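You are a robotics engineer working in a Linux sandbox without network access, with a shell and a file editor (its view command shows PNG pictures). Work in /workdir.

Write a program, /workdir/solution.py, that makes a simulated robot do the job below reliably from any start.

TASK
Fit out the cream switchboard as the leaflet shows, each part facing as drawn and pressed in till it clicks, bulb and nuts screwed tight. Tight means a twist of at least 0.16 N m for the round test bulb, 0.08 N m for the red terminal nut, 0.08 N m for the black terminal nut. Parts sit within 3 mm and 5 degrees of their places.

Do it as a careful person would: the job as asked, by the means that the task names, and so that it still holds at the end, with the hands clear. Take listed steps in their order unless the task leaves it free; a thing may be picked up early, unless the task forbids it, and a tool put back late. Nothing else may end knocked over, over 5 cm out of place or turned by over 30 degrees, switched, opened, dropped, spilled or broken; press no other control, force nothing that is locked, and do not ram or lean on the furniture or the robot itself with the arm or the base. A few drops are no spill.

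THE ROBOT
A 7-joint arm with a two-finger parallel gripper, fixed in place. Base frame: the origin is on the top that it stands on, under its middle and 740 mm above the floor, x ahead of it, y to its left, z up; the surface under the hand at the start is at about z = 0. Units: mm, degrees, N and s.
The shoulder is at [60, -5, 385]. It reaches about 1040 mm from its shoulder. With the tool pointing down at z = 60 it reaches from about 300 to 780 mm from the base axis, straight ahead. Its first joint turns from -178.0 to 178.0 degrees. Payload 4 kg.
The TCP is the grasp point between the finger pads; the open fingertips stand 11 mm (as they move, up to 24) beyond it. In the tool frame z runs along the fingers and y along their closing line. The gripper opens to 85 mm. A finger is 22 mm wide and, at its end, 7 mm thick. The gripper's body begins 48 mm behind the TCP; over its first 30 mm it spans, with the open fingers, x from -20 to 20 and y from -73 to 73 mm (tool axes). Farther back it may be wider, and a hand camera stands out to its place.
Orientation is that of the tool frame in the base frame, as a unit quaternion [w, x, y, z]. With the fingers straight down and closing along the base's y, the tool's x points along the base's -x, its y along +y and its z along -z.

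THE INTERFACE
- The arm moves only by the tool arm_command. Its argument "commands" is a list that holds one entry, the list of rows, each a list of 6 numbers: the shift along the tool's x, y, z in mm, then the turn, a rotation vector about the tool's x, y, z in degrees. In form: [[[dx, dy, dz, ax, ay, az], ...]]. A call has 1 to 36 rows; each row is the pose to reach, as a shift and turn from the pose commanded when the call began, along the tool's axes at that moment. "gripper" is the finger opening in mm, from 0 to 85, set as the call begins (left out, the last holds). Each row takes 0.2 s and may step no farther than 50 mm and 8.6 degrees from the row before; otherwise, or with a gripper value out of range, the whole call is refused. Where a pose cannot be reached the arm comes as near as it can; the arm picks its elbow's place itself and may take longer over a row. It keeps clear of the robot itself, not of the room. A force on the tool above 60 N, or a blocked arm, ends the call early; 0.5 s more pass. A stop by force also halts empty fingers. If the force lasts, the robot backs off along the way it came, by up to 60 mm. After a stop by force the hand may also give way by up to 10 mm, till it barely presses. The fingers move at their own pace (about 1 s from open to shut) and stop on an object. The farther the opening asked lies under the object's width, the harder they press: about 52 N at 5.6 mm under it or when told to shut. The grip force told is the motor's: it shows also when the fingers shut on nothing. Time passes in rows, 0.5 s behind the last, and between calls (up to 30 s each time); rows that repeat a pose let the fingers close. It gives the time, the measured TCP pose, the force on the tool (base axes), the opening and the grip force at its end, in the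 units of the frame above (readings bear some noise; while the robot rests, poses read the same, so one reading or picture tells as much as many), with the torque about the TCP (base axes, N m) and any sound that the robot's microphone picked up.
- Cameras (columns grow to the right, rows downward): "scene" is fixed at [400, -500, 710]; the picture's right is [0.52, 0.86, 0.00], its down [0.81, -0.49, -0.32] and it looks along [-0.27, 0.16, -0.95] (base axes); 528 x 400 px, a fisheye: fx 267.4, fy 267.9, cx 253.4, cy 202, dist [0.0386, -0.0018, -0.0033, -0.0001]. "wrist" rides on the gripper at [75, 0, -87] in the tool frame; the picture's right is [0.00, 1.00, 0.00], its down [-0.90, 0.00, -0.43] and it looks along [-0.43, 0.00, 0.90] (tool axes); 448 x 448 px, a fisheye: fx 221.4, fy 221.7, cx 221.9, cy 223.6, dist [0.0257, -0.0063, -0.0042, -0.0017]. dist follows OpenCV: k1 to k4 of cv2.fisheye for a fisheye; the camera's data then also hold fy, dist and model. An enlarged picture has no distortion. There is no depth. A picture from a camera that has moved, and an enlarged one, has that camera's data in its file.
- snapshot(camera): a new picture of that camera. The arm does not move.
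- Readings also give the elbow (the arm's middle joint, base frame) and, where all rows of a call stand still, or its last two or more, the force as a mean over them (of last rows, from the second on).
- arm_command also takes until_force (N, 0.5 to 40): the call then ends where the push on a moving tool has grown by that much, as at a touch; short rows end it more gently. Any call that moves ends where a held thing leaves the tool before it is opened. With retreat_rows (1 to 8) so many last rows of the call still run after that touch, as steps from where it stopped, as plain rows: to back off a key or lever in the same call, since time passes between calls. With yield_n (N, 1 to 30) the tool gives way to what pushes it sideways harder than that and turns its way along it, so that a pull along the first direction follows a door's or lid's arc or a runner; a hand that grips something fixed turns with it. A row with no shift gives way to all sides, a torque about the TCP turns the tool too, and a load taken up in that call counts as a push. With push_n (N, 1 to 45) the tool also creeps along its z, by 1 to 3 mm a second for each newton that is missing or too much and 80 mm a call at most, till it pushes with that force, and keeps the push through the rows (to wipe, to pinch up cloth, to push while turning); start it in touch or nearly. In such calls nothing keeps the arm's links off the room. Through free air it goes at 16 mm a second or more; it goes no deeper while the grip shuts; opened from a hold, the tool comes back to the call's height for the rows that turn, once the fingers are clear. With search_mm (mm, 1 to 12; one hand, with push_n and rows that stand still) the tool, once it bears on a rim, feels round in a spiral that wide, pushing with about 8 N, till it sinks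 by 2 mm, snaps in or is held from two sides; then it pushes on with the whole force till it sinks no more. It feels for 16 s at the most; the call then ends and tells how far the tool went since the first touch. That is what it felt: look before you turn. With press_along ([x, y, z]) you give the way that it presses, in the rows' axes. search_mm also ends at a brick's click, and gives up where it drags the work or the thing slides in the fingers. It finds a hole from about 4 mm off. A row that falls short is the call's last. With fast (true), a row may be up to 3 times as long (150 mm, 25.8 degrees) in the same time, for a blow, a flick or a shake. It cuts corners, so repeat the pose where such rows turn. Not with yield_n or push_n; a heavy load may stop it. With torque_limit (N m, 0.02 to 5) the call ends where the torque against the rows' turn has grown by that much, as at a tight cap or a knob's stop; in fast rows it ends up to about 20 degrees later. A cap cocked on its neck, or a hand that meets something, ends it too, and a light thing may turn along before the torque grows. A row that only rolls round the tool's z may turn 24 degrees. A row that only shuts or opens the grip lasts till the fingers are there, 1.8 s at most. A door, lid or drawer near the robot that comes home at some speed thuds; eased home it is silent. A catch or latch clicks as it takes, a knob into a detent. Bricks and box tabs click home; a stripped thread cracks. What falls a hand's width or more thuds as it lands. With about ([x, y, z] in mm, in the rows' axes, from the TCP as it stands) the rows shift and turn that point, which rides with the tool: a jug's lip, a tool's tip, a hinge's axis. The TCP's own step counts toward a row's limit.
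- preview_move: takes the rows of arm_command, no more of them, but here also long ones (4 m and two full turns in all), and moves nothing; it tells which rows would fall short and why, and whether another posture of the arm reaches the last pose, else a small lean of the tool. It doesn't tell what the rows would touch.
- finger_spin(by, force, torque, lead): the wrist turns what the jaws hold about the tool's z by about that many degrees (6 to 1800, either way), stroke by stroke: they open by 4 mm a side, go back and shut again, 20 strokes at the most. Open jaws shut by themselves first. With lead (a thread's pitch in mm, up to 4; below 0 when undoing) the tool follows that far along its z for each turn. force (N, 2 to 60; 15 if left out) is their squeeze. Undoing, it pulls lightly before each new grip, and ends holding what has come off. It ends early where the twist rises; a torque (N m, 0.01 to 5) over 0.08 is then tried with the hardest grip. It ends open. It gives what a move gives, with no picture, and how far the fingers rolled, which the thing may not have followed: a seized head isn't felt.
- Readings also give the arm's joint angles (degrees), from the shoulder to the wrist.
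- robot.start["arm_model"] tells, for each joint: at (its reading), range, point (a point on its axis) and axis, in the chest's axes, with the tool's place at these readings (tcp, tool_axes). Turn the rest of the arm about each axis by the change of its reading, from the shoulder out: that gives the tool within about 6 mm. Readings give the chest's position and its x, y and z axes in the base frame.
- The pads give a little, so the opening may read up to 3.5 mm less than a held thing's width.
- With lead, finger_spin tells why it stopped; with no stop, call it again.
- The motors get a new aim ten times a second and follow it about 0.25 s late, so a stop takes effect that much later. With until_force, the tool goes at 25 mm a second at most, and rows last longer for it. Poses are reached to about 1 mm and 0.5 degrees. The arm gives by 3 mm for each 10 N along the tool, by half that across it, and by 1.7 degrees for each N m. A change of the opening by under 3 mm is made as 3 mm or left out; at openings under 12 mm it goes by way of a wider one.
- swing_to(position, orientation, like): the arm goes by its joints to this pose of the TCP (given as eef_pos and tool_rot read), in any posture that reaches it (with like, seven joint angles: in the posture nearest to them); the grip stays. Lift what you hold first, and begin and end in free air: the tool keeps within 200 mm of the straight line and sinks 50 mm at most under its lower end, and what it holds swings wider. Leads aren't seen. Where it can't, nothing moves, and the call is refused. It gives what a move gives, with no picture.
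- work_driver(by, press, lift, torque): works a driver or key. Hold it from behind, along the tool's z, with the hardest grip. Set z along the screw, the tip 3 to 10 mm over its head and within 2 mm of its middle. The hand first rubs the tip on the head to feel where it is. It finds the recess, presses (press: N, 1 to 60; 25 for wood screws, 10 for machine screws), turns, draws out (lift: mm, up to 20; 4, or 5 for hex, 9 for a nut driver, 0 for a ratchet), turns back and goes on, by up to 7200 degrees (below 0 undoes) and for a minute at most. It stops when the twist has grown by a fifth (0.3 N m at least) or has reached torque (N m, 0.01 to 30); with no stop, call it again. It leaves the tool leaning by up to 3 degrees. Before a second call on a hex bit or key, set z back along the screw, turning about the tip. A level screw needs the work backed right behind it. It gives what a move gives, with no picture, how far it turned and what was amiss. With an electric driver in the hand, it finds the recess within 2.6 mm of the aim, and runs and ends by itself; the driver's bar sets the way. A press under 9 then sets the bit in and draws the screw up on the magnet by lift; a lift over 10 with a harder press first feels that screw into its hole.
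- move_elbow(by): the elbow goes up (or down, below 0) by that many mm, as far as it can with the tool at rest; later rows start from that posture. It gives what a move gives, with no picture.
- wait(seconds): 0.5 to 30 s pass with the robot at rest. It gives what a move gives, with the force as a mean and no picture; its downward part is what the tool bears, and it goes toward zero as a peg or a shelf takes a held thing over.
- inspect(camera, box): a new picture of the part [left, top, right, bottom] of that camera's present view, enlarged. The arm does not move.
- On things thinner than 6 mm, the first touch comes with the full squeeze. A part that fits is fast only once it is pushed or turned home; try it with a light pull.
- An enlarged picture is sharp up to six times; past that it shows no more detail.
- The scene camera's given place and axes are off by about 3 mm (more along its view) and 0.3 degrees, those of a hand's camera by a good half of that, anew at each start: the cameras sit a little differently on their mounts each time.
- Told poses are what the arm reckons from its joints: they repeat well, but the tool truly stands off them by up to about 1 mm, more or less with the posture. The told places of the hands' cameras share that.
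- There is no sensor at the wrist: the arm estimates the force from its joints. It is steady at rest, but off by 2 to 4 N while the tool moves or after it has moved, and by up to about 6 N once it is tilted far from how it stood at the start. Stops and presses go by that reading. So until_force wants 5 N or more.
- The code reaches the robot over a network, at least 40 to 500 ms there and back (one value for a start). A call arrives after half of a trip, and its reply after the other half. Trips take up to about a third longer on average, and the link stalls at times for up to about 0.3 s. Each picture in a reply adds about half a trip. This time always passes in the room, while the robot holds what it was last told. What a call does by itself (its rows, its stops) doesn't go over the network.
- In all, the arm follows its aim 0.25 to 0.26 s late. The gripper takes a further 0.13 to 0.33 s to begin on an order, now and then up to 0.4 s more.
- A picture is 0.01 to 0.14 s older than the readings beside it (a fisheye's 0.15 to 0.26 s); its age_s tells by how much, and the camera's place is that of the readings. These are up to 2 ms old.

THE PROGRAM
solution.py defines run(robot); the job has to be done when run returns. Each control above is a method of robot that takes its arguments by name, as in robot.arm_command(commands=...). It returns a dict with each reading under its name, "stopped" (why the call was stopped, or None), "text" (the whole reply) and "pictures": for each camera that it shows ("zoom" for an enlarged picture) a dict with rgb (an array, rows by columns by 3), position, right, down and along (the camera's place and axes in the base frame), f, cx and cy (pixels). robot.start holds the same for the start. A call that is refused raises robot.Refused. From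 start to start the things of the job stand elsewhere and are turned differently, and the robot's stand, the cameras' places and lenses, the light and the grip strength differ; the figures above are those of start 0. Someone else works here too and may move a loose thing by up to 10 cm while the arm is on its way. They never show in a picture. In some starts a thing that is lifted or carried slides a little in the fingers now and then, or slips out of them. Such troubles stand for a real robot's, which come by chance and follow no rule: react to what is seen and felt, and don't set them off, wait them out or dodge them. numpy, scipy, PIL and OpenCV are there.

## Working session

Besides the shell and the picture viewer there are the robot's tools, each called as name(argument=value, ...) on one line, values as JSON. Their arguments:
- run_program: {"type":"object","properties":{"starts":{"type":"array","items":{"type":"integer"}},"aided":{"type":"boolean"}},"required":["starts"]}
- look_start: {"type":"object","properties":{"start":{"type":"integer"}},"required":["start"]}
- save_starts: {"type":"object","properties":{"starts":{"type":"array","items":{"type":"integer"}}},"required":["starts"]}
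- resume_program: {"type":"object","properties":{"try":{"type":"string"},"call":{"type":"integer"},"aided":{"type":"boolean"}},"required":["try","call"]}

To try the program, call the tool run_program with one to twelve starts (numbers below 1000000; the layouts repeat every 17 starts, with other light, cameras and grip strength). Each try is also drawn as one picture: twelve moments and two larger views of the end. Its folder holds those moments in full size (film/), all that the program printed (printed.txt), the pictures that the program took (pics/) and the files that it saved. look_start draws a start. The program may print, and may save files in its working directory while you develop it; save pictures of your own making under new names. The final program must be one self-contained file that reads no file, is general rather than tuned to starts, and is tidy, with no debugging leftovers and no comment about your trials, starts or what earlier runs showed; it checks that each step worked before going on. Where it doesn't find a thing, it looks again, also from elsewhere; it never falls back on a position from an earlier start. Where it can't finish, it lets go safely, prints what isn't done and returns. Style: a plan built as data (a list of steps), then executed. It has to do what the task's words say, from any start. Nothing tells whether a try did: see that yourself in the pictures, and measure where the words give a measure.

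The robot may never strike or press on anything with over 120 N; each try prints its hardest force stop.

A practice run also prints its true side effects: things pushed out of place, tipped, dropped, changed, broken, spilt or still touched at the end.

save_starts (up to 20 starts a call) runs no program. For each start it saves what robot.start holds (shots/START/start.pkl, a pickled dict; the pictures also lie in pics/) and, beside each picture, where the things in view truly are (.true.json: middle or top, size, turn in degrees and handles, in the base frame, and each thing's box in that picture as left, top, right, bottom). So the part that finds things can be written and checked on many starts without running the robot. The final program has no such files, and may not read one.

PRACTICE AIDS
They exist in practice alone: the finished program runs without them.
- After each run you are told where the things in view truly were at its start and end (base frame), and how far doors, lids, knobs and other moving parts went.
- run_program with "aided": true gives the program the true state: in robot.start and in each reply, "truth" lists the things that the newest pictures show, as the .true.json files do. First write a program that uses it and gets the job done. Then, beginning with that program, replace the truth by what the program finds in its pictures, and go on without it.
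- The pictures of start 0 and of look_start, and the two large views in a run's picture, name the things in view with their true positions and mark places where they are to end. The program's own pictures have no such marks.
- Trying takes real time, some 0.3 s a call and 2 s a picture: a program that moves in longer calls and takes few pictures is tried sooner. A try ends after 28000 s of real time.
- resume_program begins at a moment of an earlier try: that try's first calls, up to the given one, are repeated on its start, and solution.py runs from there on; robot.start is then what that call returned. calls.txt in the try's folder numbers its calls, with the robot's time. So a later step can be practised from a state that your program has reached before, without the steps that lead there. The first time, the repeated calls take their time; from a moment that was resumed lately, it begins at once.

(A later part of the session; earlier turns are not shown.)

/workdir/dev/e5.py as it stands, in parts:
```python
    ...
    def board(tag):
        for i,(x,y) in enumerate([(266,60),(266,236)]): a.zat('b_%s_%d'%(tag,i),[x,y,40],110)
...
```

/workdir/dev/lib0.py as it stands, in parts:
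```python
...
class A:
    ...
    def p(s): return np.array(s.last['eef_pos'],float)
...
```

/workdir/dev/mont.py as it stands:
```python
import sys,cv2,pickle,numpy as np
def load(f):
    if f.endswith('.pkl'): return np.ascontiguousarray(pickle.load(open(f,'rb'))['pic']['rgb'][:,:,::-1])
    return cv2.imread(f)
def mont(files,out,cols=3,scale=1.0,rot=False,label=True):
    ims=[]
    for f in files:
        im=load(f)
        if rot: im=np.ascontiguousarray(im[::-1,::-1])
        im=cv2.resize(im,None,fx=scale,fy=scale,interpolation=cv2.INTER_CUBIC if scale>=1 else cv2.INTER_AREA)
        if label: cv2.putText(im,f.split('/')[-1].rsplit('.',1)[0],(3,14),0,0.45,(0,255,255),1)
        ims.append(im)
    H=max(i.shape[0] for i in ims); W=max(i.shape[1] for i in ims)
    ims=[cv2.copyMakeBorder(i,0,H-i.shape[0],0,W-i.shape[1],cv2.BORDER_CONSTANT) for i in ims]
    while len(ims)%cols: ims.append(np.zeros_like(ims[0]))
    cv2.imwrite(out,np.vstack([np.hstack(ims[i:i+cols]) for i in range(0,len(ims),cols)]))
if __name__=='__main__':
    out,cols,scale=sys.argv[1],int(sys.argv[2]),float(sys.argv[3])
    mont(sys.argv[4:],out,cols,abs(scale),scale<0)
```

run_program(starts=[0], aided=true)

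```text
start 0: the program ran to its end; ended at 169 s after 200 calls; force stops 0; side effects: none; picture: runs/007_start0/film.png
truly, at the start (base frame, mm): red terminal middle [421.0, 619.0, 10.0], turned -23.0 degrees; black terminal middle [517.0, 466.0, 10.0], turned 70.0 degrees; bulb holder middle [127.0, 333.0, 22.0], turned -67.0 degrees; white socket middle [418.0, -5.0, 15.0], turned -150.0 degrees; black socket middle [316.0, -193.0, 15.0], turned -28.0 degrees; fan regulator middle [391.0, -324.0, 19.0], turned -37.0 degrees; main switch middle [433.0, 176.0, 16.0], turned 74.0 degrees; fuse base middle [276.0, 591.0, 14.0], turned -38.0 degrees; pilot lamp middle [440.0, 248.0, 12.0], turned 22.0 degrees; piano switch middle [348.0, -103.0, 12.0], turned -119.0 degrees; piano switch middle [252.0, -111.0, 12.0], turned 29.0 degrees; piano switch middle [170.0, -121.0, 16.0], turned -123.0 degrees; piano switch middle [154.0, -218.0, 12.0], turned 95.0 degrees; fuse carrier middle [201.0, 428.0, 10.0], turned -33.0 degrees; regulator knob middle [414.0, -117.0, 9.0], turned 40.0 degrees; red terminal nut middle [518.0, -183.0, 10.0], turned 167.0 degrees
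truly, at the end (base frame, mm): red terminal middle [421.0, 619.0, 10.0], turned -23.0 degrees; black terminal middle [517.0, 466.0, 10.0], turned 70.0 degrees; bulb holder middle [127.0, 333.0, 22.0], turned -67.0 degrees; white socket middle [418.0, -5.0, 15.0], turned -150.0 degrees; black socket middle [316.0, -193.0, 15.0], turned -28.0 degrees; fan regulator middle [391.0, -324.0, 19.0], turned -37.0 degrees; main switch middle [433.0, 176.0, 16.0], turned 74.0 degrees; fuse base middle [276.0, 591.0, 14.0], turned -38.0 degrees; pilot lamp middle [440.0, 248.0, 12.0], turned 22.0 degrees; piano switch middle [348.0, -103.0, 12.0], turned -119.0 degrees; piano switch middle [252.0, -111.0, 12.0], turned 29.0 degrees; piano switch middle [170.0, -121.0, 16.0], turned -123.0 degrees; piano switch middle [154.0, -218.0, 12.0], turned 95.0 degrees; fuse carrier middle [201.0, 428.0, 10.0], turned -33.0 degrees; regulator knob middle [414.0, -117.0, 9.0], turned 40.0 degrees; red terminal nut middle [518.0, -183.0, 10.0], turned 167.0 degrees
 (448, 448, 3) 1671.3 165.0 417.0 real 0.4
zoom m_fuse_carrier13_L-90_45 (448, 448, 3) 1197.4 -173.4 785.4 real 0.4
zoom m_green_L-90_45 (448, 448, 3) 708.4 -6.1 819.9 real 0.4
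zoom m_bulb_L-90_45 (448, 448, 3) 1390.2 233.4 717.9 real 0.5
zoom m_rack_L-90_45 (448, 448, 3) 450.2 421.2 446.8 real 0.6
go [289.9 349.3 315.2] -> [289.9, 348.8, 316.1] None [44.1, 9.9, 10.4, 128.9, -63.3, 36.0, -73.0] real 0.5 t 130.3
no ik [290.         608.72251791 303.64604847]
swing [176. 511. 315.] [96. 44. -0. 70. 33. 85. 55.] -> [ 0.1  0.2 -0.2] [-1.2  0.  -2.  -0.1  1.1  0.4 -0.6] dq 128 dt 7.1 real 2.6 None
go [176.4 511.3 225. ] -> [176.8, 510.6, 224.9] None [94.8, 50.3, -2.0, 75.3, 35.7, 76.5, 48.0] real 0.8 t 138.6
go [176.4 511.3 225. ] -> [176.3, 512.3, 225.5] None [94.8, 50.5, -2.0, 74.9, 35.7, 76.7, 48.1] real 0.3 t 139.4
zoom m_red_terminal0_L160_45 (448, 448, 3) 1650.0 -589.9 566.2 real 0.4
zoom m_black_terminal1_L160_45 (448, 448, 3) 1671.3 -19.0 262.8 real 0.4
zoom m_bulb_holder2_L160_45 (448, 448, 3) 674.6 849.9 717.7 real 0.4
zoom m_fuse_base7_L160_45 (448, 448, 3) 1083.9 -241.1 777.7 real 0.5
zoom m_fuse_carrier13_L160_45 (448, 448, 3) 1030.7 531.0 813.8 real 0.4
zoom m_green_L160_45 (448, 448, 3) 1282.4 832.2 687.7 real 0.4
zoom m_bulb_L160_45 (448, 448, 3) 1488.8 295.9 689.0 real 0.4
zoom m_rack_L160_45 (448, 448, 3) 726.3 194.9 345.9 real 0.4
go [176.3 512.2 315.5] -> [175.9, 511.3, 315.8] None [95.1, 43.7, -1.5, 70.1, 34.1, 85.8, 55.1] real 0.4 t 143.4
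no ik [400.56965676 661.51226328 293.93670059]
swing [248. 148. 305.] [ 33.   3.  -0. 125.  -5.  58. -30.] -> [ 0.1 -0.1  0.2] [ 3.4 -0.4  3.7  0.3 -0.  -0.2  0.5] dq 85 dt 5.1 real 1.7 None
go [247.6 148.  214.7] -> [247.4, 147.2, 214.0] None [32.2, 15.5, -0.4, 133.7, -6.5, 37.8, -27.0] real 0.7 t 149.6
go [247.6 148.  214.7] -> [246.9, 148.4, 215.4] None [32.5, 14.8, -0.4, 134.1, -6.6, 37.3, -27.6] real 0.3 t 150.5
go [247.2 148.5 215.4] -> [247.2, 148.5, 215.4] None [32.5, 14.8, -0.4, 134.1, -6.6, 37.3, -27.6] real 0.3 t 153.4
85.1
go [247.1 148.5 215.4] -> [247.2, 148.5, 215.4] None [32.5, 14.8, -0.4, 134.1, -6.6, 37.3, -27.6] real 0.4 t 156.7
60.4
go [247.2 148.5 215.4] -> [247.2, 148.5, 215.4] None [32.5, 14.8, -0.4, 134.1, -6.6, 37.3, -27.6] real 0.5 t 159.9
40.3
go [247.2 148.5 215.4] -> [247.2, 148.5, 215.4] None [32.5, 14.8, -0.4, 134.1, -6.6, 37.3, -27.6] real 0.5 t 163.2
20.5
go [247.2 148.5 215.4] -> [247.2, 148.5, 215.4] None [32.5, 14.8, -0.4, 134.1, -6.6, 37.3, -27.6] real 0.5 t 166.5
0.0
```

```bash
cd /workdir && R=runs/007_start0; ls $R/*.pkl | wc -l; F=""; for n in white_socket3_B-90_55 black_socket4_R-90_40 black_socket4_R-45_28 fan_regulator5_R-45_28 fan_regulator5_R90_45 main_switch6_B-90_55 main_switch6_B90_55 pilot_lamp8_B90_55 piano_switch11_R-90_40 piano_switch11_R0_45 piano_switch9_R90_45 piano_switch10_R-160_45 regulator_knob14_R-45_28 red_terminal_nut15_R-45_28 bulb_holder2_L-90_45 bulb_holder2_L160_45 fuse_base7_L-90_45 fuse_base7_L160_45 fuse_carrier13_L-90_45 fuse_carrier13_L160_45 green_L160_45 bulb_L160_45 red_terminal0_L-90_45 rack_L160_45; do [ -f $R/m_$n.pkl ] && F="$F $R/m_$n.pkl" || echo no $n; done; python3 dev/mont.py tmp/a.png 6 -0.72 $F; ls $R | grep '^f_' | tr '\n' ' '
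```

```text
108
no white_socket3_B-90_55
no black_socket4_R-45_28
no fan_regulator5_R-45_28
no regulator_knob14_R-45_28
no red_terminal_nut15_R-45_28
no bulb_holder2_L-90_45
f_B-90_55.pkl f_B-90_90.pkl f_B0_60.pkl f_B0_90.pkl f_B180_90.pkl f_B90_55.pkl f_B90_90.pkl f_L-90_45.pkl f_L0_50.pkl f_L160_45.pkl f_R-160_45.pkl f_R-90_40.pkl f_R0_45.pkl f_R90_45.pkl 
```

View /workdir/tmp/a.png

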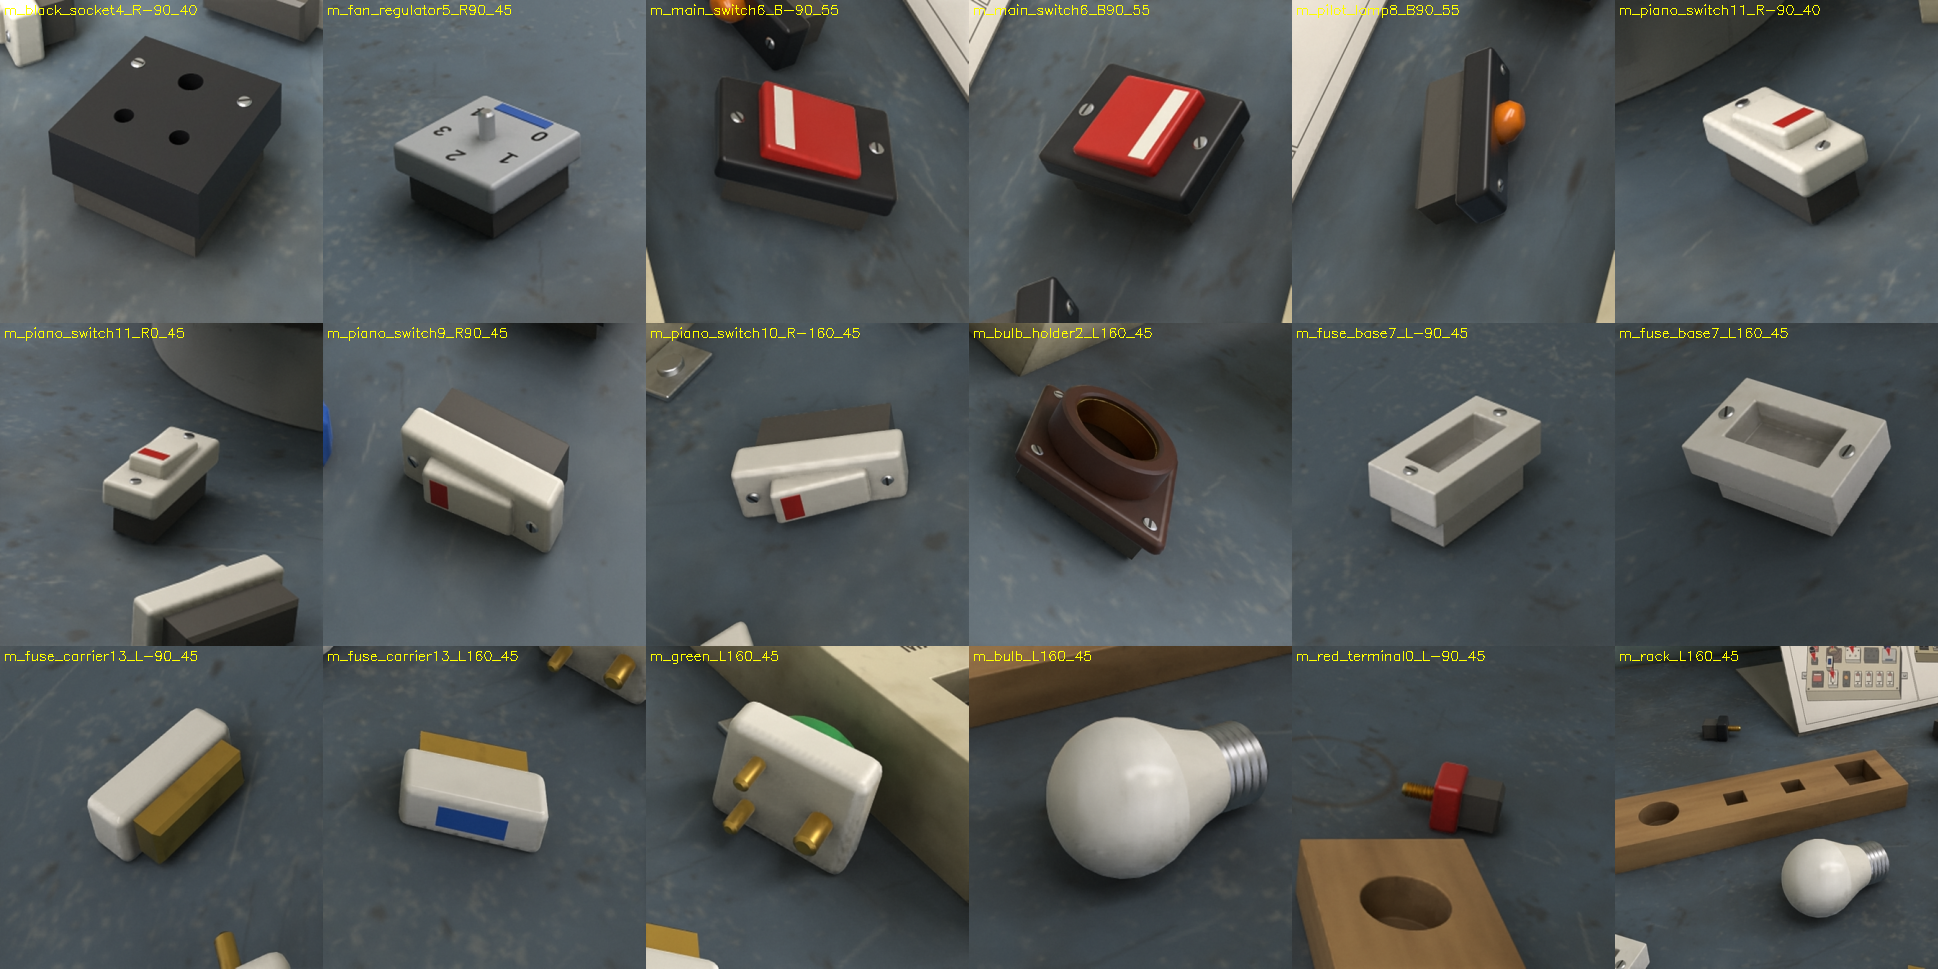

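```bash
mkdir -p /workdir/src && cd /workdir && cat > src/a_geom.py <<'EOF'
"""Fit out the cream switchboard as its leaflet shows.

The parts are known as sets of convex solids.  They are found and measured by fitting these models to enlarged
pictures of the hand camera; grasps and arm paths are planned against what was seen.  Units: mm, degrees, N, s.
Board frame and part frames: x to the right and y to the far side as on the leaflet, z up, origin in the seating face.
"""
import itertools
from dataclasses import dataclass, field

import cv2
import numpy as np
from scipy.spatial import ConvexHull
from scipy.spatial.transform import Rotation

# ---------------------------------------------------------------------------------------------------------------------
# Poses, solids and cameras
# ---------------------------------------------------------------------------------------------------------------------

X, Y, Z = np.eye(3)


def unit(v):
    return v / np.maximum(np.linalg.norm(v, axis=-1, keepdims=True), 1e-12)


def shift(x=0.0, y=0.0, z=0.0):
    pose = np.eye(4)
    pose[:3, 3] = x, y, z
    return pose


def turn(axis, degrees=1.0):
    pose = np.eye(4)
    pose[:3, :3] = Rotation.from_rotvec(np.asarray(axis, float) * degrees, degrees=True).as_matrix()
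    return pose


def frame(x, y, z, origin):
    pose = np.eye(4)
    pose[:3] = np.column_stack([x, y, z, origin])
    return pose


def inverse(pose):
    back = np.swapaxes(pose, -1, -2).copy()
    back[..., 3, :3] = 0
    back[..., :3, 3] = -np.einsum("...ji,...j->...i", pose[..., :3, :3], pose[..., :3, 3])
    return back


def apply(pose, points):
    """The points under one pose or under a stack of poses."""
    points = np.asarray(points, float)
    origin = pose[..., :3, 3]
    return points @ np.swapaxes(pose[..., :3, :3], -1, -2) + (origin[..., None, :] if points.ndim > 1 else origin)


def rotvec(pose):
    return Rotation.from_matrix(pose[:3, :3]).as_rotvec(degrees=True)


def heading(pose):
    return np.degrees(np.arctan2(pose[1, 0], pose[0, 0]))


def angle(a, b):
    return np.degrees(np.arccos(np.clip(unit(a) @ unit(b), -1, 1)))


def moved(pose, twist, pivot):
    """The pose shifted by twist[:3] and turned by twist[3:] about the pivot."""
    return shift(*(pivot + twist[:3])) @ turn(twist[3:]) @ shift(*-pivot) @ pose


class Solid:
    """The convex hull of some points, grown by a bevel radius."""

    def __init__(self, paint, points, bevel=0.0):
        self.paint, self.points, self.bevel = paint, np.asarray(points, float), bevel
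        planes = ConvexHull(self.points).equations
        self.planes = planes[np.unique(planes.round(4), axis=0, return_index=True)[1]] - [0, 0, 0, bevel]
        self.low, self.high = self.points.min(0) - bevel, self.points.max(0) + bevel

    def placed(self, pose):
        return Solid(self.paint, apply(pose, self.points), self.bevel)

    def entry(self, eye, rays):
        """For each ray from the eye: the multiple of it at which it enters (inf if never)."""
        entry = np.full(len(rays), np.inf)
        middle = (self.low + self.high) / 2 - eye
        near = middle @ middle - (unit(rays) @ middle) ** 2 < np.sum((self.high - self.low) ** 2) / 4
        slope = rays[near] @ self.planes[:, :3].T
        reach = -(self.planes[:, :3] @ eye + self.planes[:, 3]) / np.where(np.abs(slope) < 1e-12, 1e-12, slope)
        enter = np.where(slope < 0, reach, 0).max(1)
        leave = np.where(slope >= 0, reach, np.inf).min(1)
        entry[near] = np.where(enter < leave, enter, np.inf)
        return entry


def block(paint, width, length, z0, z1, bevel=0.0, at=(0, 0)):
    half = np.array([width, length, z1 - z0]) / 2 - bevel
    corners = np.array(list(itertools.product((-1, 1), repeat=3))) * half
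    return Solid(paint, corners + [*at, (z0 + z1) / 2], bevel)


def lathe(paint, profile, at=(0, 0), sides=24):
    """A round solid from (diameter, height) pairs."""
    around = np.linspace(0, 2 * np.pi, sides, endpoint=False)
    grow = 1 / (1 + np.cos(np.pi / sides))
    return Solid(paint, [[at[0] + grow * d * np.cos(a), at[1] + grow * d * np.sin(a), z] for d, z in profile for a in around])


def rod(paint, diameter, z0, z1, at=(0, 0)):
    return lathe(paint, [(diameter, z0), (diameter, z1)], at)


def cast(solids, eye, rays):
    """For each ray: where it first meets a solid (as a multiple of the ray), and which one (-1 for none)."""
    entries = np.array([solid.entry(eye, rays) for solid in solids] + [np.full(len(rays), np.inf)])
    first = entries.min(0)
    return first, np.where(np.isfinite(first), entries.argmin(0), -1)


class View:
    """An enlarged picture: a pinhole camera whose pose has the axes right, down and along."""

    def __init__(self, picture, pose):
        self.pose, self.f, self.centre = pose, picture["f"], np.array([picture["cx"], picture["cy"]])
        self.rgb = np.asarray(picture["rgb"], np.float32)
        self.tones = np.log(cv2.GaussianBlur(self.rgb, (0, 0), 0.8) + 25)
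        self.size = np.array(self.rgb.shape[1::-1])

    @property
    def eye(self):
        return self.pose[:3, 3]

    def project(self, points):
        local = (points - self.eye) @ self.pose[:3, :3]
        return self.centre + self.f * local[..., :2] / np.maximum(local[..., 2:], 1e-3)

    def rays(self, pixels):
        flat = (pixels - self.centre) / self.f
        return np.concatenate([flat, np.ones_like(flat[..., :1])], -1) @ self.pose[:3, :3].T

    def shows(self, pixels, margin=2):
        return np.all((pixels >= margin) & (pixels <= self.size - 1 - margin), -1)

    def scale(self, point):
        """Pixels per mm at the point."""
        return self.f / max((point - self.eye) @ self.pose[:3, 2], 1.0)


def sample(image, pixels):
    """Bilinear values of the image at an array of (column, row) pairs."""
    flat = pixels.reshape(-1, 2).astype(np.float32)
    padded = np.zeros((-(-max(len(flat), 1) // 1024) * 1024, 2), np.float32)
    padded[:len(flat)] = flat
    values = cv2.remap(image, padded.reshape(-1, 1024, 2), None, cv2.INTER_LINEAR, borderMode=cv2.BORDER_REPLICATE)
    return values.reshape((-1,) + image.shape[2:])[:len(flat)].reshape(pixels.shape[:-1] + image.shape[2:])
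EOF
cat > dev/common.py <<'EOF'
import sys,pickle,glob,os
sys.path.insert(0,'/workdir/dev'); sys.path.insert(0,'/workdir/src')
from a_geom import *
def campose(p): 
    T=frame(p['right'],p['down'],p['along'],p['position']); U,_,Vt=np.linalg.svd(T[:3,:3]); T[:3,:3]=U@Vt; return T
def loadview(f,fix=np.eye(4)):
    d=pickle.load(open(f,'rb')); v=View(d['pic'],campose(d['pic'])@fix); v.name=os.path.basename(f)[:-4]; v.tool=np.eye(4); v.tool[:3,:3]=d['R']; v.tool[:3,3]=d['p']; v.extra=d['extra']; return v
def ortho(v,T,half,ppm):
    xs=np.arange(-half[0],half[0],1/ppm); ys=np.arange(half[1],-half[1],-1/ppm); G=np.stack(np.meshgrid(xs,ys),-1)
    P=apply(T,np.concatenate([G,0*G[...,:1]],-1).reshape(-1,3)); uv=v.project(P).reshape(G.shape)
    im=sample(v.rgb,uv); im[~v.shows(uv)]=0; return im.clip(0,255).astype(np.uint8)
def grid(ims,cols):
    H=max(i.shape[0] for i in ims); W=max(i.shape[1] for i in ims)
    ims=[cv2.copyMakeBorder(i,0,H-i.shape[0],0,W-i.shape[1],cv2.BORDER_CONSTANT) for i in ims]
    while len(ims)%cols: ims.append(np.zeros_like(ims[0]))
    return np.vstack([np.hstack(ims[i:i+cols]) for i in range(0,len(ims),cols)])
def show(im,f='/workdir/tmp/a.png'): cv2.imwrite(f,np.ascontiguousarray(im[...,::-1]))
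EOF
cd dev && python3 - <<'EOF'
from common import *
T=shift(266,148,40)@turn(Z,-90)
vs=[loadview(f) for f in sorted(glob.glob('../runs/004_start0/board[0-9].pkl'))]
ims=np.array([ortho(v,T,(180,110),3) for v in vs]).astype(float); w=(ims.sum(-1,keepdims=True)>0)
im=(ims.sum(0)/np.maximum(w.sum(0),1)).astype(np.uint8)
m=(cv2.GaussianBlur(im,(0,0),1)[...,0]>140).astype(np.uint8)
cs,h=cv2.findContours(m,cv2.RETR_CCOMP,cv2.CHAIN_APPROX_NONE)
for c in cs:
    if cv2.contourArea(c)>9*140:
        (x,y),(a,b),t=cv2.minAreaRect(c)
        if t>45: a,b,t=b,a,t-90
        print(np.round([x/3-180,110-y/3,a/3,b/3,t],1))
EOF
```

```text
[-6.000e-01  3.100e+00  3.263e+02  1.935e+02  2.000e-01]
[128.7 -52.7  19.3  46.7   0. ]
[ 89.8 -52.3  19.5  46.8   0.5]
[ 51.  -52.2  19.3  47.    0. ]
[ 12.2 -52.2  19.7  47.    0. ]
[-28.7 -51.8  19.3  47.    0. ]
[-73.3 -51.8  26.7  47.    0. ]
[-125.2  -51.5   32.3   47.     0. ]
[-138.3   19.7   16.    16.     0. ]
[123.7  43.5  45.3  45.    0. ]
[58.5 43.5 45.  45.   0. ]
[-6.8 43.8 45.  45.   0. ]
[-74.2  44.   44.3  44.7   0. ]
[-138.3   70.7   16.    16.     0. ]
```

```bash
cd /workdir && sed -i 's/self.tones = np.log(cv2.GaussianBlur(self.rgb, (0, 0), 0.8) + 25)/self.smooth = cv2.GaussianBlur(self.rgb, (0, 0), 0.8)/' src/a_geom.py && cat > dev/bundle.py <<'EOF'
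"""dev: fit model dimensions / poses / mount to edges"""
from common import *
from scipy.optimize import least_squares
def topo(solids,T,v,spacing=5,blockers=()):
    eye=apply(inverse(T),v.eye); out=[]
    for k,s in enumerate(solids):
        uv=v.project(apply(T,s.points)); h=cv2.convexHull(uv.astype(np.float32),returnPoints=False)[:,0]; h2=np.roll(h,-1)
        L=np.linalg.norm(uv[h2]-uv[h],axis=1); c=np.r_[0,np.cumsum(L)]; at=np.arange(spacing/2,min(c[-1],20000),spacing)
        e=np.searchsorted(c,at,'right')-1; t=(at-c[e])/L[e]
        a,b=s.points[h[e]],s.points[h2[e]]; N=unit(np.cross(b-a,a-eye)); N*=np.sign(np.sum(N*(a-s.points.mean(0)),1))[:,None]
        P=a+t[:,None]*(b-a)+s.bevel*N; W=apply(T,P); p=v.project(W)
        tan=unit(uv[h2[e]]-uv[h[e]]); n=np.c_[tan[:,1],-tan[:,0]]; n*=np.sign(np.sum(n*(p-uv.mean(0)),1))[:,None]
        others=solids[:k]+solids[k+1:]; D=np.linalg.norm(P-eye,axis=1)
        ok=v.shows(p,6)&((cast(others,eye,P-eye)[0]-1)*D>-0.4)
        if len(blockers): ok&=cast(blockers,v.eye,W-v.eye)[0]>1
        beh=cast(others,eye,P+0.6*N-eye)[1]; ok&=np.array([j<0 or others[j].paint!=s.paint for j in beh],bool)
        out.append((h[e][ok],h2[e][ok],t[ok],N[ok],p[ok],n[ok]))
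    return out
def pts(solids,tp): return np.concatenate([s.points[i]+t[:,None]*(s.points[j]-s.points[i])+s.bevel*N for s,(i,j,t,N,_,_) in zip(solids,tp)])
def measure(v,p,n,reach):
    s=np.arange(-reach-2,reach+2.01,0.5); tan=np.c_[-n[:,1],n[:,0]]
    prof=np.mean([sample(v.smooth,(p+k*tan)[:,None]+s[None,:,None]*n[:,None]) for k in (-1.5,0,1.5)],0)
    g=np.linalg.norm(prof[:,4:]-prof[:,:-4],axis=2); s=s[2:-2]
    pk=(g>=np.roll(g,1,1))&(g>np.roll(g,-1,1)); pk[:,[0,-1]]=False
    k=np.argmax(g*pk*np.exp(-0.5*(s/(reach*0.6))**2),1).clip(1,len(s)-2); r=np.arange(len(p))
    a,b,c=g[r,k-1],g[r,k],g[r,k+1]; off=s[k]+0.25*(a-c)/np.minimum(a-2*b+c,-1e-6)
    return off.clip(-reach,reach),(b/(b+15))*pk[r,k]*(b>5)
def bundle(make,P,free,items,dofs,reaches=(8,5,3,2),blockers=(),mount=None,freemount=False,verbose=True):
    """items: list of [T, views]; dofs: indices of twist; mount: twist in camera frame"""
    P=dict(P); mount=np.zeros(6) if mount is None else mount.copy()
    for T,vs in items:
        for v in vs:
            if not hasattr(v,'told'): v.told=v.pose.copy()
    def setm(m):
        M=shift(*m[:3])@turn(m[3:])
        for T,vs in items:
            for v in vs: v.pose=v.told@M
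    for reach in reaches:
        setm(mount); S=make(P); obs=[]
        for ii,(T,vs) in enumerate(items):
            for v in vs:
                tp=topo(S,T,v,blockers=blockers); p=np.concatenate([t[4] for t in tp]); n=np.concatenate([t[5] for t in tp])
                if len(p)<3: continue
                off,w=measure(v,p,n,reach); obs.append((ii,v,tp,p+off[:,None]*n,n,w))
        nf,nd=len(free),len(dofs)
        def unpack(x):
            Q=dict(P); 
            for k,d in zip(free,x): Q[k]=P[k]+d
            Ts=[]
            for ii,(T,_) in enumerate(items):
                tw=np.zeros(6); tw[dofs]=x[nf+ii*nd:nf+ii*nd+nd]; Ts.append(moved(T,tw,T[:3,3]))
            return Q,Ts,mount+(x[-6:] if freemount else 0)
        cache={}
        def res(x,split=False):
            Q,Ts,m=unpack(x); key=tuple(x[:nf])
            if key not in cache: cache[key]=make(Q)
            S2=cache[key]; setm(m)
            r=[w*np.sum((v.project(apply(Ts[ii],pts(S2,tp)))-p)*n,1) for ii,v,tp,p,n,w in obs]
            return r if split else np.concatenate(r+[x*0.3])
        x=least_squares(res,np.zeros(nf+nd*len(items)+6*freemount),loss='cauchy',f_scale=reach/5,max_nfev=12,x_scale=1.0,diff_step=None).x
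        r=res(x,True); P,Ts,mount=unpack(x)
        for it,T in zip(items,Ts): it[0]=T
    setm(mount)
    if verbose: print({k:round(float(P[k]),2) for k in free},'med',np.round([np.median(np.abs(a)) for a in r],2))
    return P,mount
def overlay(solids,T,v,scale=1.0,blockers=()):
    im=cv2.resize(v.rgb.astype(np.uint8),None,fx=scale,fy=scale,interpolation=cv2.INTER_CUBIC)
    for t in topo(solids,T,v,4,blockers):
        for p in t[4]:
            q=np.round((p+0.5)*scale-0.5).astype(int); im[q[1],q[0]]=(0,255,0)
    return im
EOF
cat > dev/fitboard.py <<'EOF'
from bundle import *
P=dict(W=326,L=193.5,H=40,yf=-55,yb=40.6,x0=-124.6,x1=-72.8,x2=-28.1,x3=12.8,x4=51.6,x5=90.4,x6=129.3,w0=32,w1=26.5,w2=19.3,l=47,b0=-73.5,b1=-6.2,b2=59,b3=124.3,s=45,s0=45,tx=-137.7,t0=16.6,t1=67.6,ts=16)
def make(P):
    H=P['H']; S=[block('cream',P['W'],P['L'],H-0.02,H)]
    for i in range(7): S.append(block('black',P['w%d'%min(i,2)],P['l'],H,H+0.02,at=(P['x%d'%i],P['yf'])))
    for i in range(4): s=P['s0' if i==0 else 's']; S.append(block('black',s,s,H,H+0.02,at=(P['b%d'%i],P['yb'])))
    for i in range(2): S.append(block('black',P['ts'],P['ts'],H,H+0.02,at=(P['tx'],P['t%d'%i])))
    return S
vs=[loadview(f) for f in sorted(glob.glob('../runs/007_start0/b_*.pkl')+glob.glob('../runs/004_start0/board[0-9].pkl'))]
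items=[[shift(269,148.5,0)@turn(Z,-90),vs]]
P,m=bundle(make,P,['H'],items,[0,1,5],reaches=(12,8,5),freemount=True)
P,m=bundle(make,P,list(P),items,[0,1,5],reaches=(4,3),freemount=True,mount=m)
print(np.round(m,3),np.round(items[0][0],3))
# per view pose
for v in vs[:14]:
    it=[[items[0][0].copy(),[v]]]; bundle(make,P,[],it,[0,1,2,3,4,5],reaches=(4,2),mount=m,verbose=False); D=it[0][0]@inverse(items[0][0]); print(v.name,np.round(it[0][0][:3,3]-items[0][0][:3,3],2),np.round(rotvec(D),2))
pickle.dump((P,m,items[0][0]),open('board0.pkl','wb'))
EOF
cd dev && time python3 fitboard.py
```

```text
{'H': 45.32} med [1.15 1.27 1.97 0.46 0.76 1.23 0.57 1.09 0.65 0.51 0.79 0.38 0.48 0.74
 0.77 0.44 0.33 0.4  0.46 0.55]
{'W': 319.92, 'L': 189.85, 'H': 44.82, 'yf': -54.15, 'yb': 39.97, 'x0': -122.03, 'x1': -71.0, 'x2': -26.93, 'x3': 13.16, 'x4': 51.18, 'x5': 89.16, 'x6': 127.16, 'w0': 31.22, 'w1': 25.24, 'w2': 18.23, 'l': 45.26, 'b0': -72.07, 'b1': -5.95, 'b2': 58.14, 'b3': 122.13, 's': 43.24, 's0': 43.17, 'tx': -135.07, 't0': 15.88, 't1': 65.98, 'ts': 15.16} med [0.11 0.08 0.06 0.23 0.24 0.16 0.24 0.75 0.15 0.24 0.56 0.37 0.55 0.54
 0.26 0.11 0.49 0.28 0.19 0.19]
[-0.339  0.208  1.022  0.097  0.291 -0.258] [[ 3.00000e-03  1.00000e+00  0.00000e+00  2.70033e+02]
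 [-1.00000e+00  3.00000e-03  0.00000e+00  1.49449e+02]
 [ 0.00000e+00  0.00000e+00  1.00000e+00  0.00000e+00]
 [ 0.00000e+00  0.00000e+00  0.00000e+00  1.00000e+00]]
board0 [0.18 0.02 0.33] [ 0.12 -0.1  -0.06]
board1 [-0.17  0.03 -0.35] [ 0.06  0.11 -0.04]
board2 [-0.06  0.08 -0.2 ] [0.01 0.04 0.02]
board3 [0.11 0.32 0.47] [ 0.1   0.01 -0.09]
board4 [ 0.25 -0.08  0.32] [-0.17 -0.3  -0.04]
board5 [-0.07 -0.11  0.38] [-0.04 -0.04 -0.03]
b_B-90_55_0 [ 0.22 -0.15 -0.44] [-0.2  -0.02  0.01]
b_B-90_55_1 [ 0.27 -0.04 -0.63] [-0.21 -0.07  0.01]
b_B-90_90_0 [-0.03 -0.    0.22] [-0.11  0.07 -0.06]
b_B-90_90_1 [-0.2  -0.05  0.56] [-0.19  0.06 -0.03]
b_B0_60_0 [ 0.    0.36 -0.49] [-0.13 -0.18 -0.02]
b_B0_60_1 [-0.12  0.44 -0.49] [ 0.03 -0.12 -0.04]
b_B0_90_0 [ 0.32 -0.52  0.04] [-0.32 -0.05 -0.06]
b_B0_90_1 [ 0.29 -0.58  0.2 ] [-0.27 -0.05 -0.02]
real	0m8.155s
user	0m11.382s
sys	0m0.217s
```

```bash
cd /workdir
cd dev && cat > orth.py <<'EOF'
from common import *
_,m,_=pickle.load(open('board0.pkl','rb')); M=shift(*m[:3])@turn(m[3:])
L=[('004_start0/p03_white_socket',418,-5,30,-150),('004_start0/p05_fan_regulator',391,-324,26,-37),('004_start0/p02_bulb_holder',127,333,22,-67),('004_start0/p06_main_switch',433,176,28,74),('004_start0/p07_fuse_base',276,591,28,-38),('004_start0/p11_piano_switch',170,-121,28,-123),
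('004_start0/p09_piano_switch',348,-103,20,-119),('004_start0/p08_pilot_lamp',440,248,18,22),('004_start0/p00_red_terminal',421,619,15,-23),('005_start0/p04_carrier',201,428,18,-33),('005_start0/p03_green',232,344,30,0),('005_start0/p05_bulb',291,455,20,0),('005_start0/p02_knob',414,-117,17,40),('005_start0/p00_rnut',518,-183,19,167),('005_start0/p06_rack',386,450,25,0)]
ims=[]
for n,x,y,z,a in L:
    v=loadview(f'../runs/{n}.pkl',M); k=3 if 'rack' in n else 1
    im=ortho(v,shift(x,y,z)@turn(Z,a),(38*k,38*k),5/k); o=im.copy()
    for g in range(-30,31,10):
        c=(255,255,0) if g==0 else (0,255,255); cv2.line(o,(190+5*g,0),(190+5*g,380),c); cv2.line(o,(0,190+5*g),(380,190+5*g),c)
    ims.append(cv2.addWeighted(im,0.75,o,0.25,0))
show(grid(ims,5))
EOF
python3 orth.py
```

```text
(no output)
```

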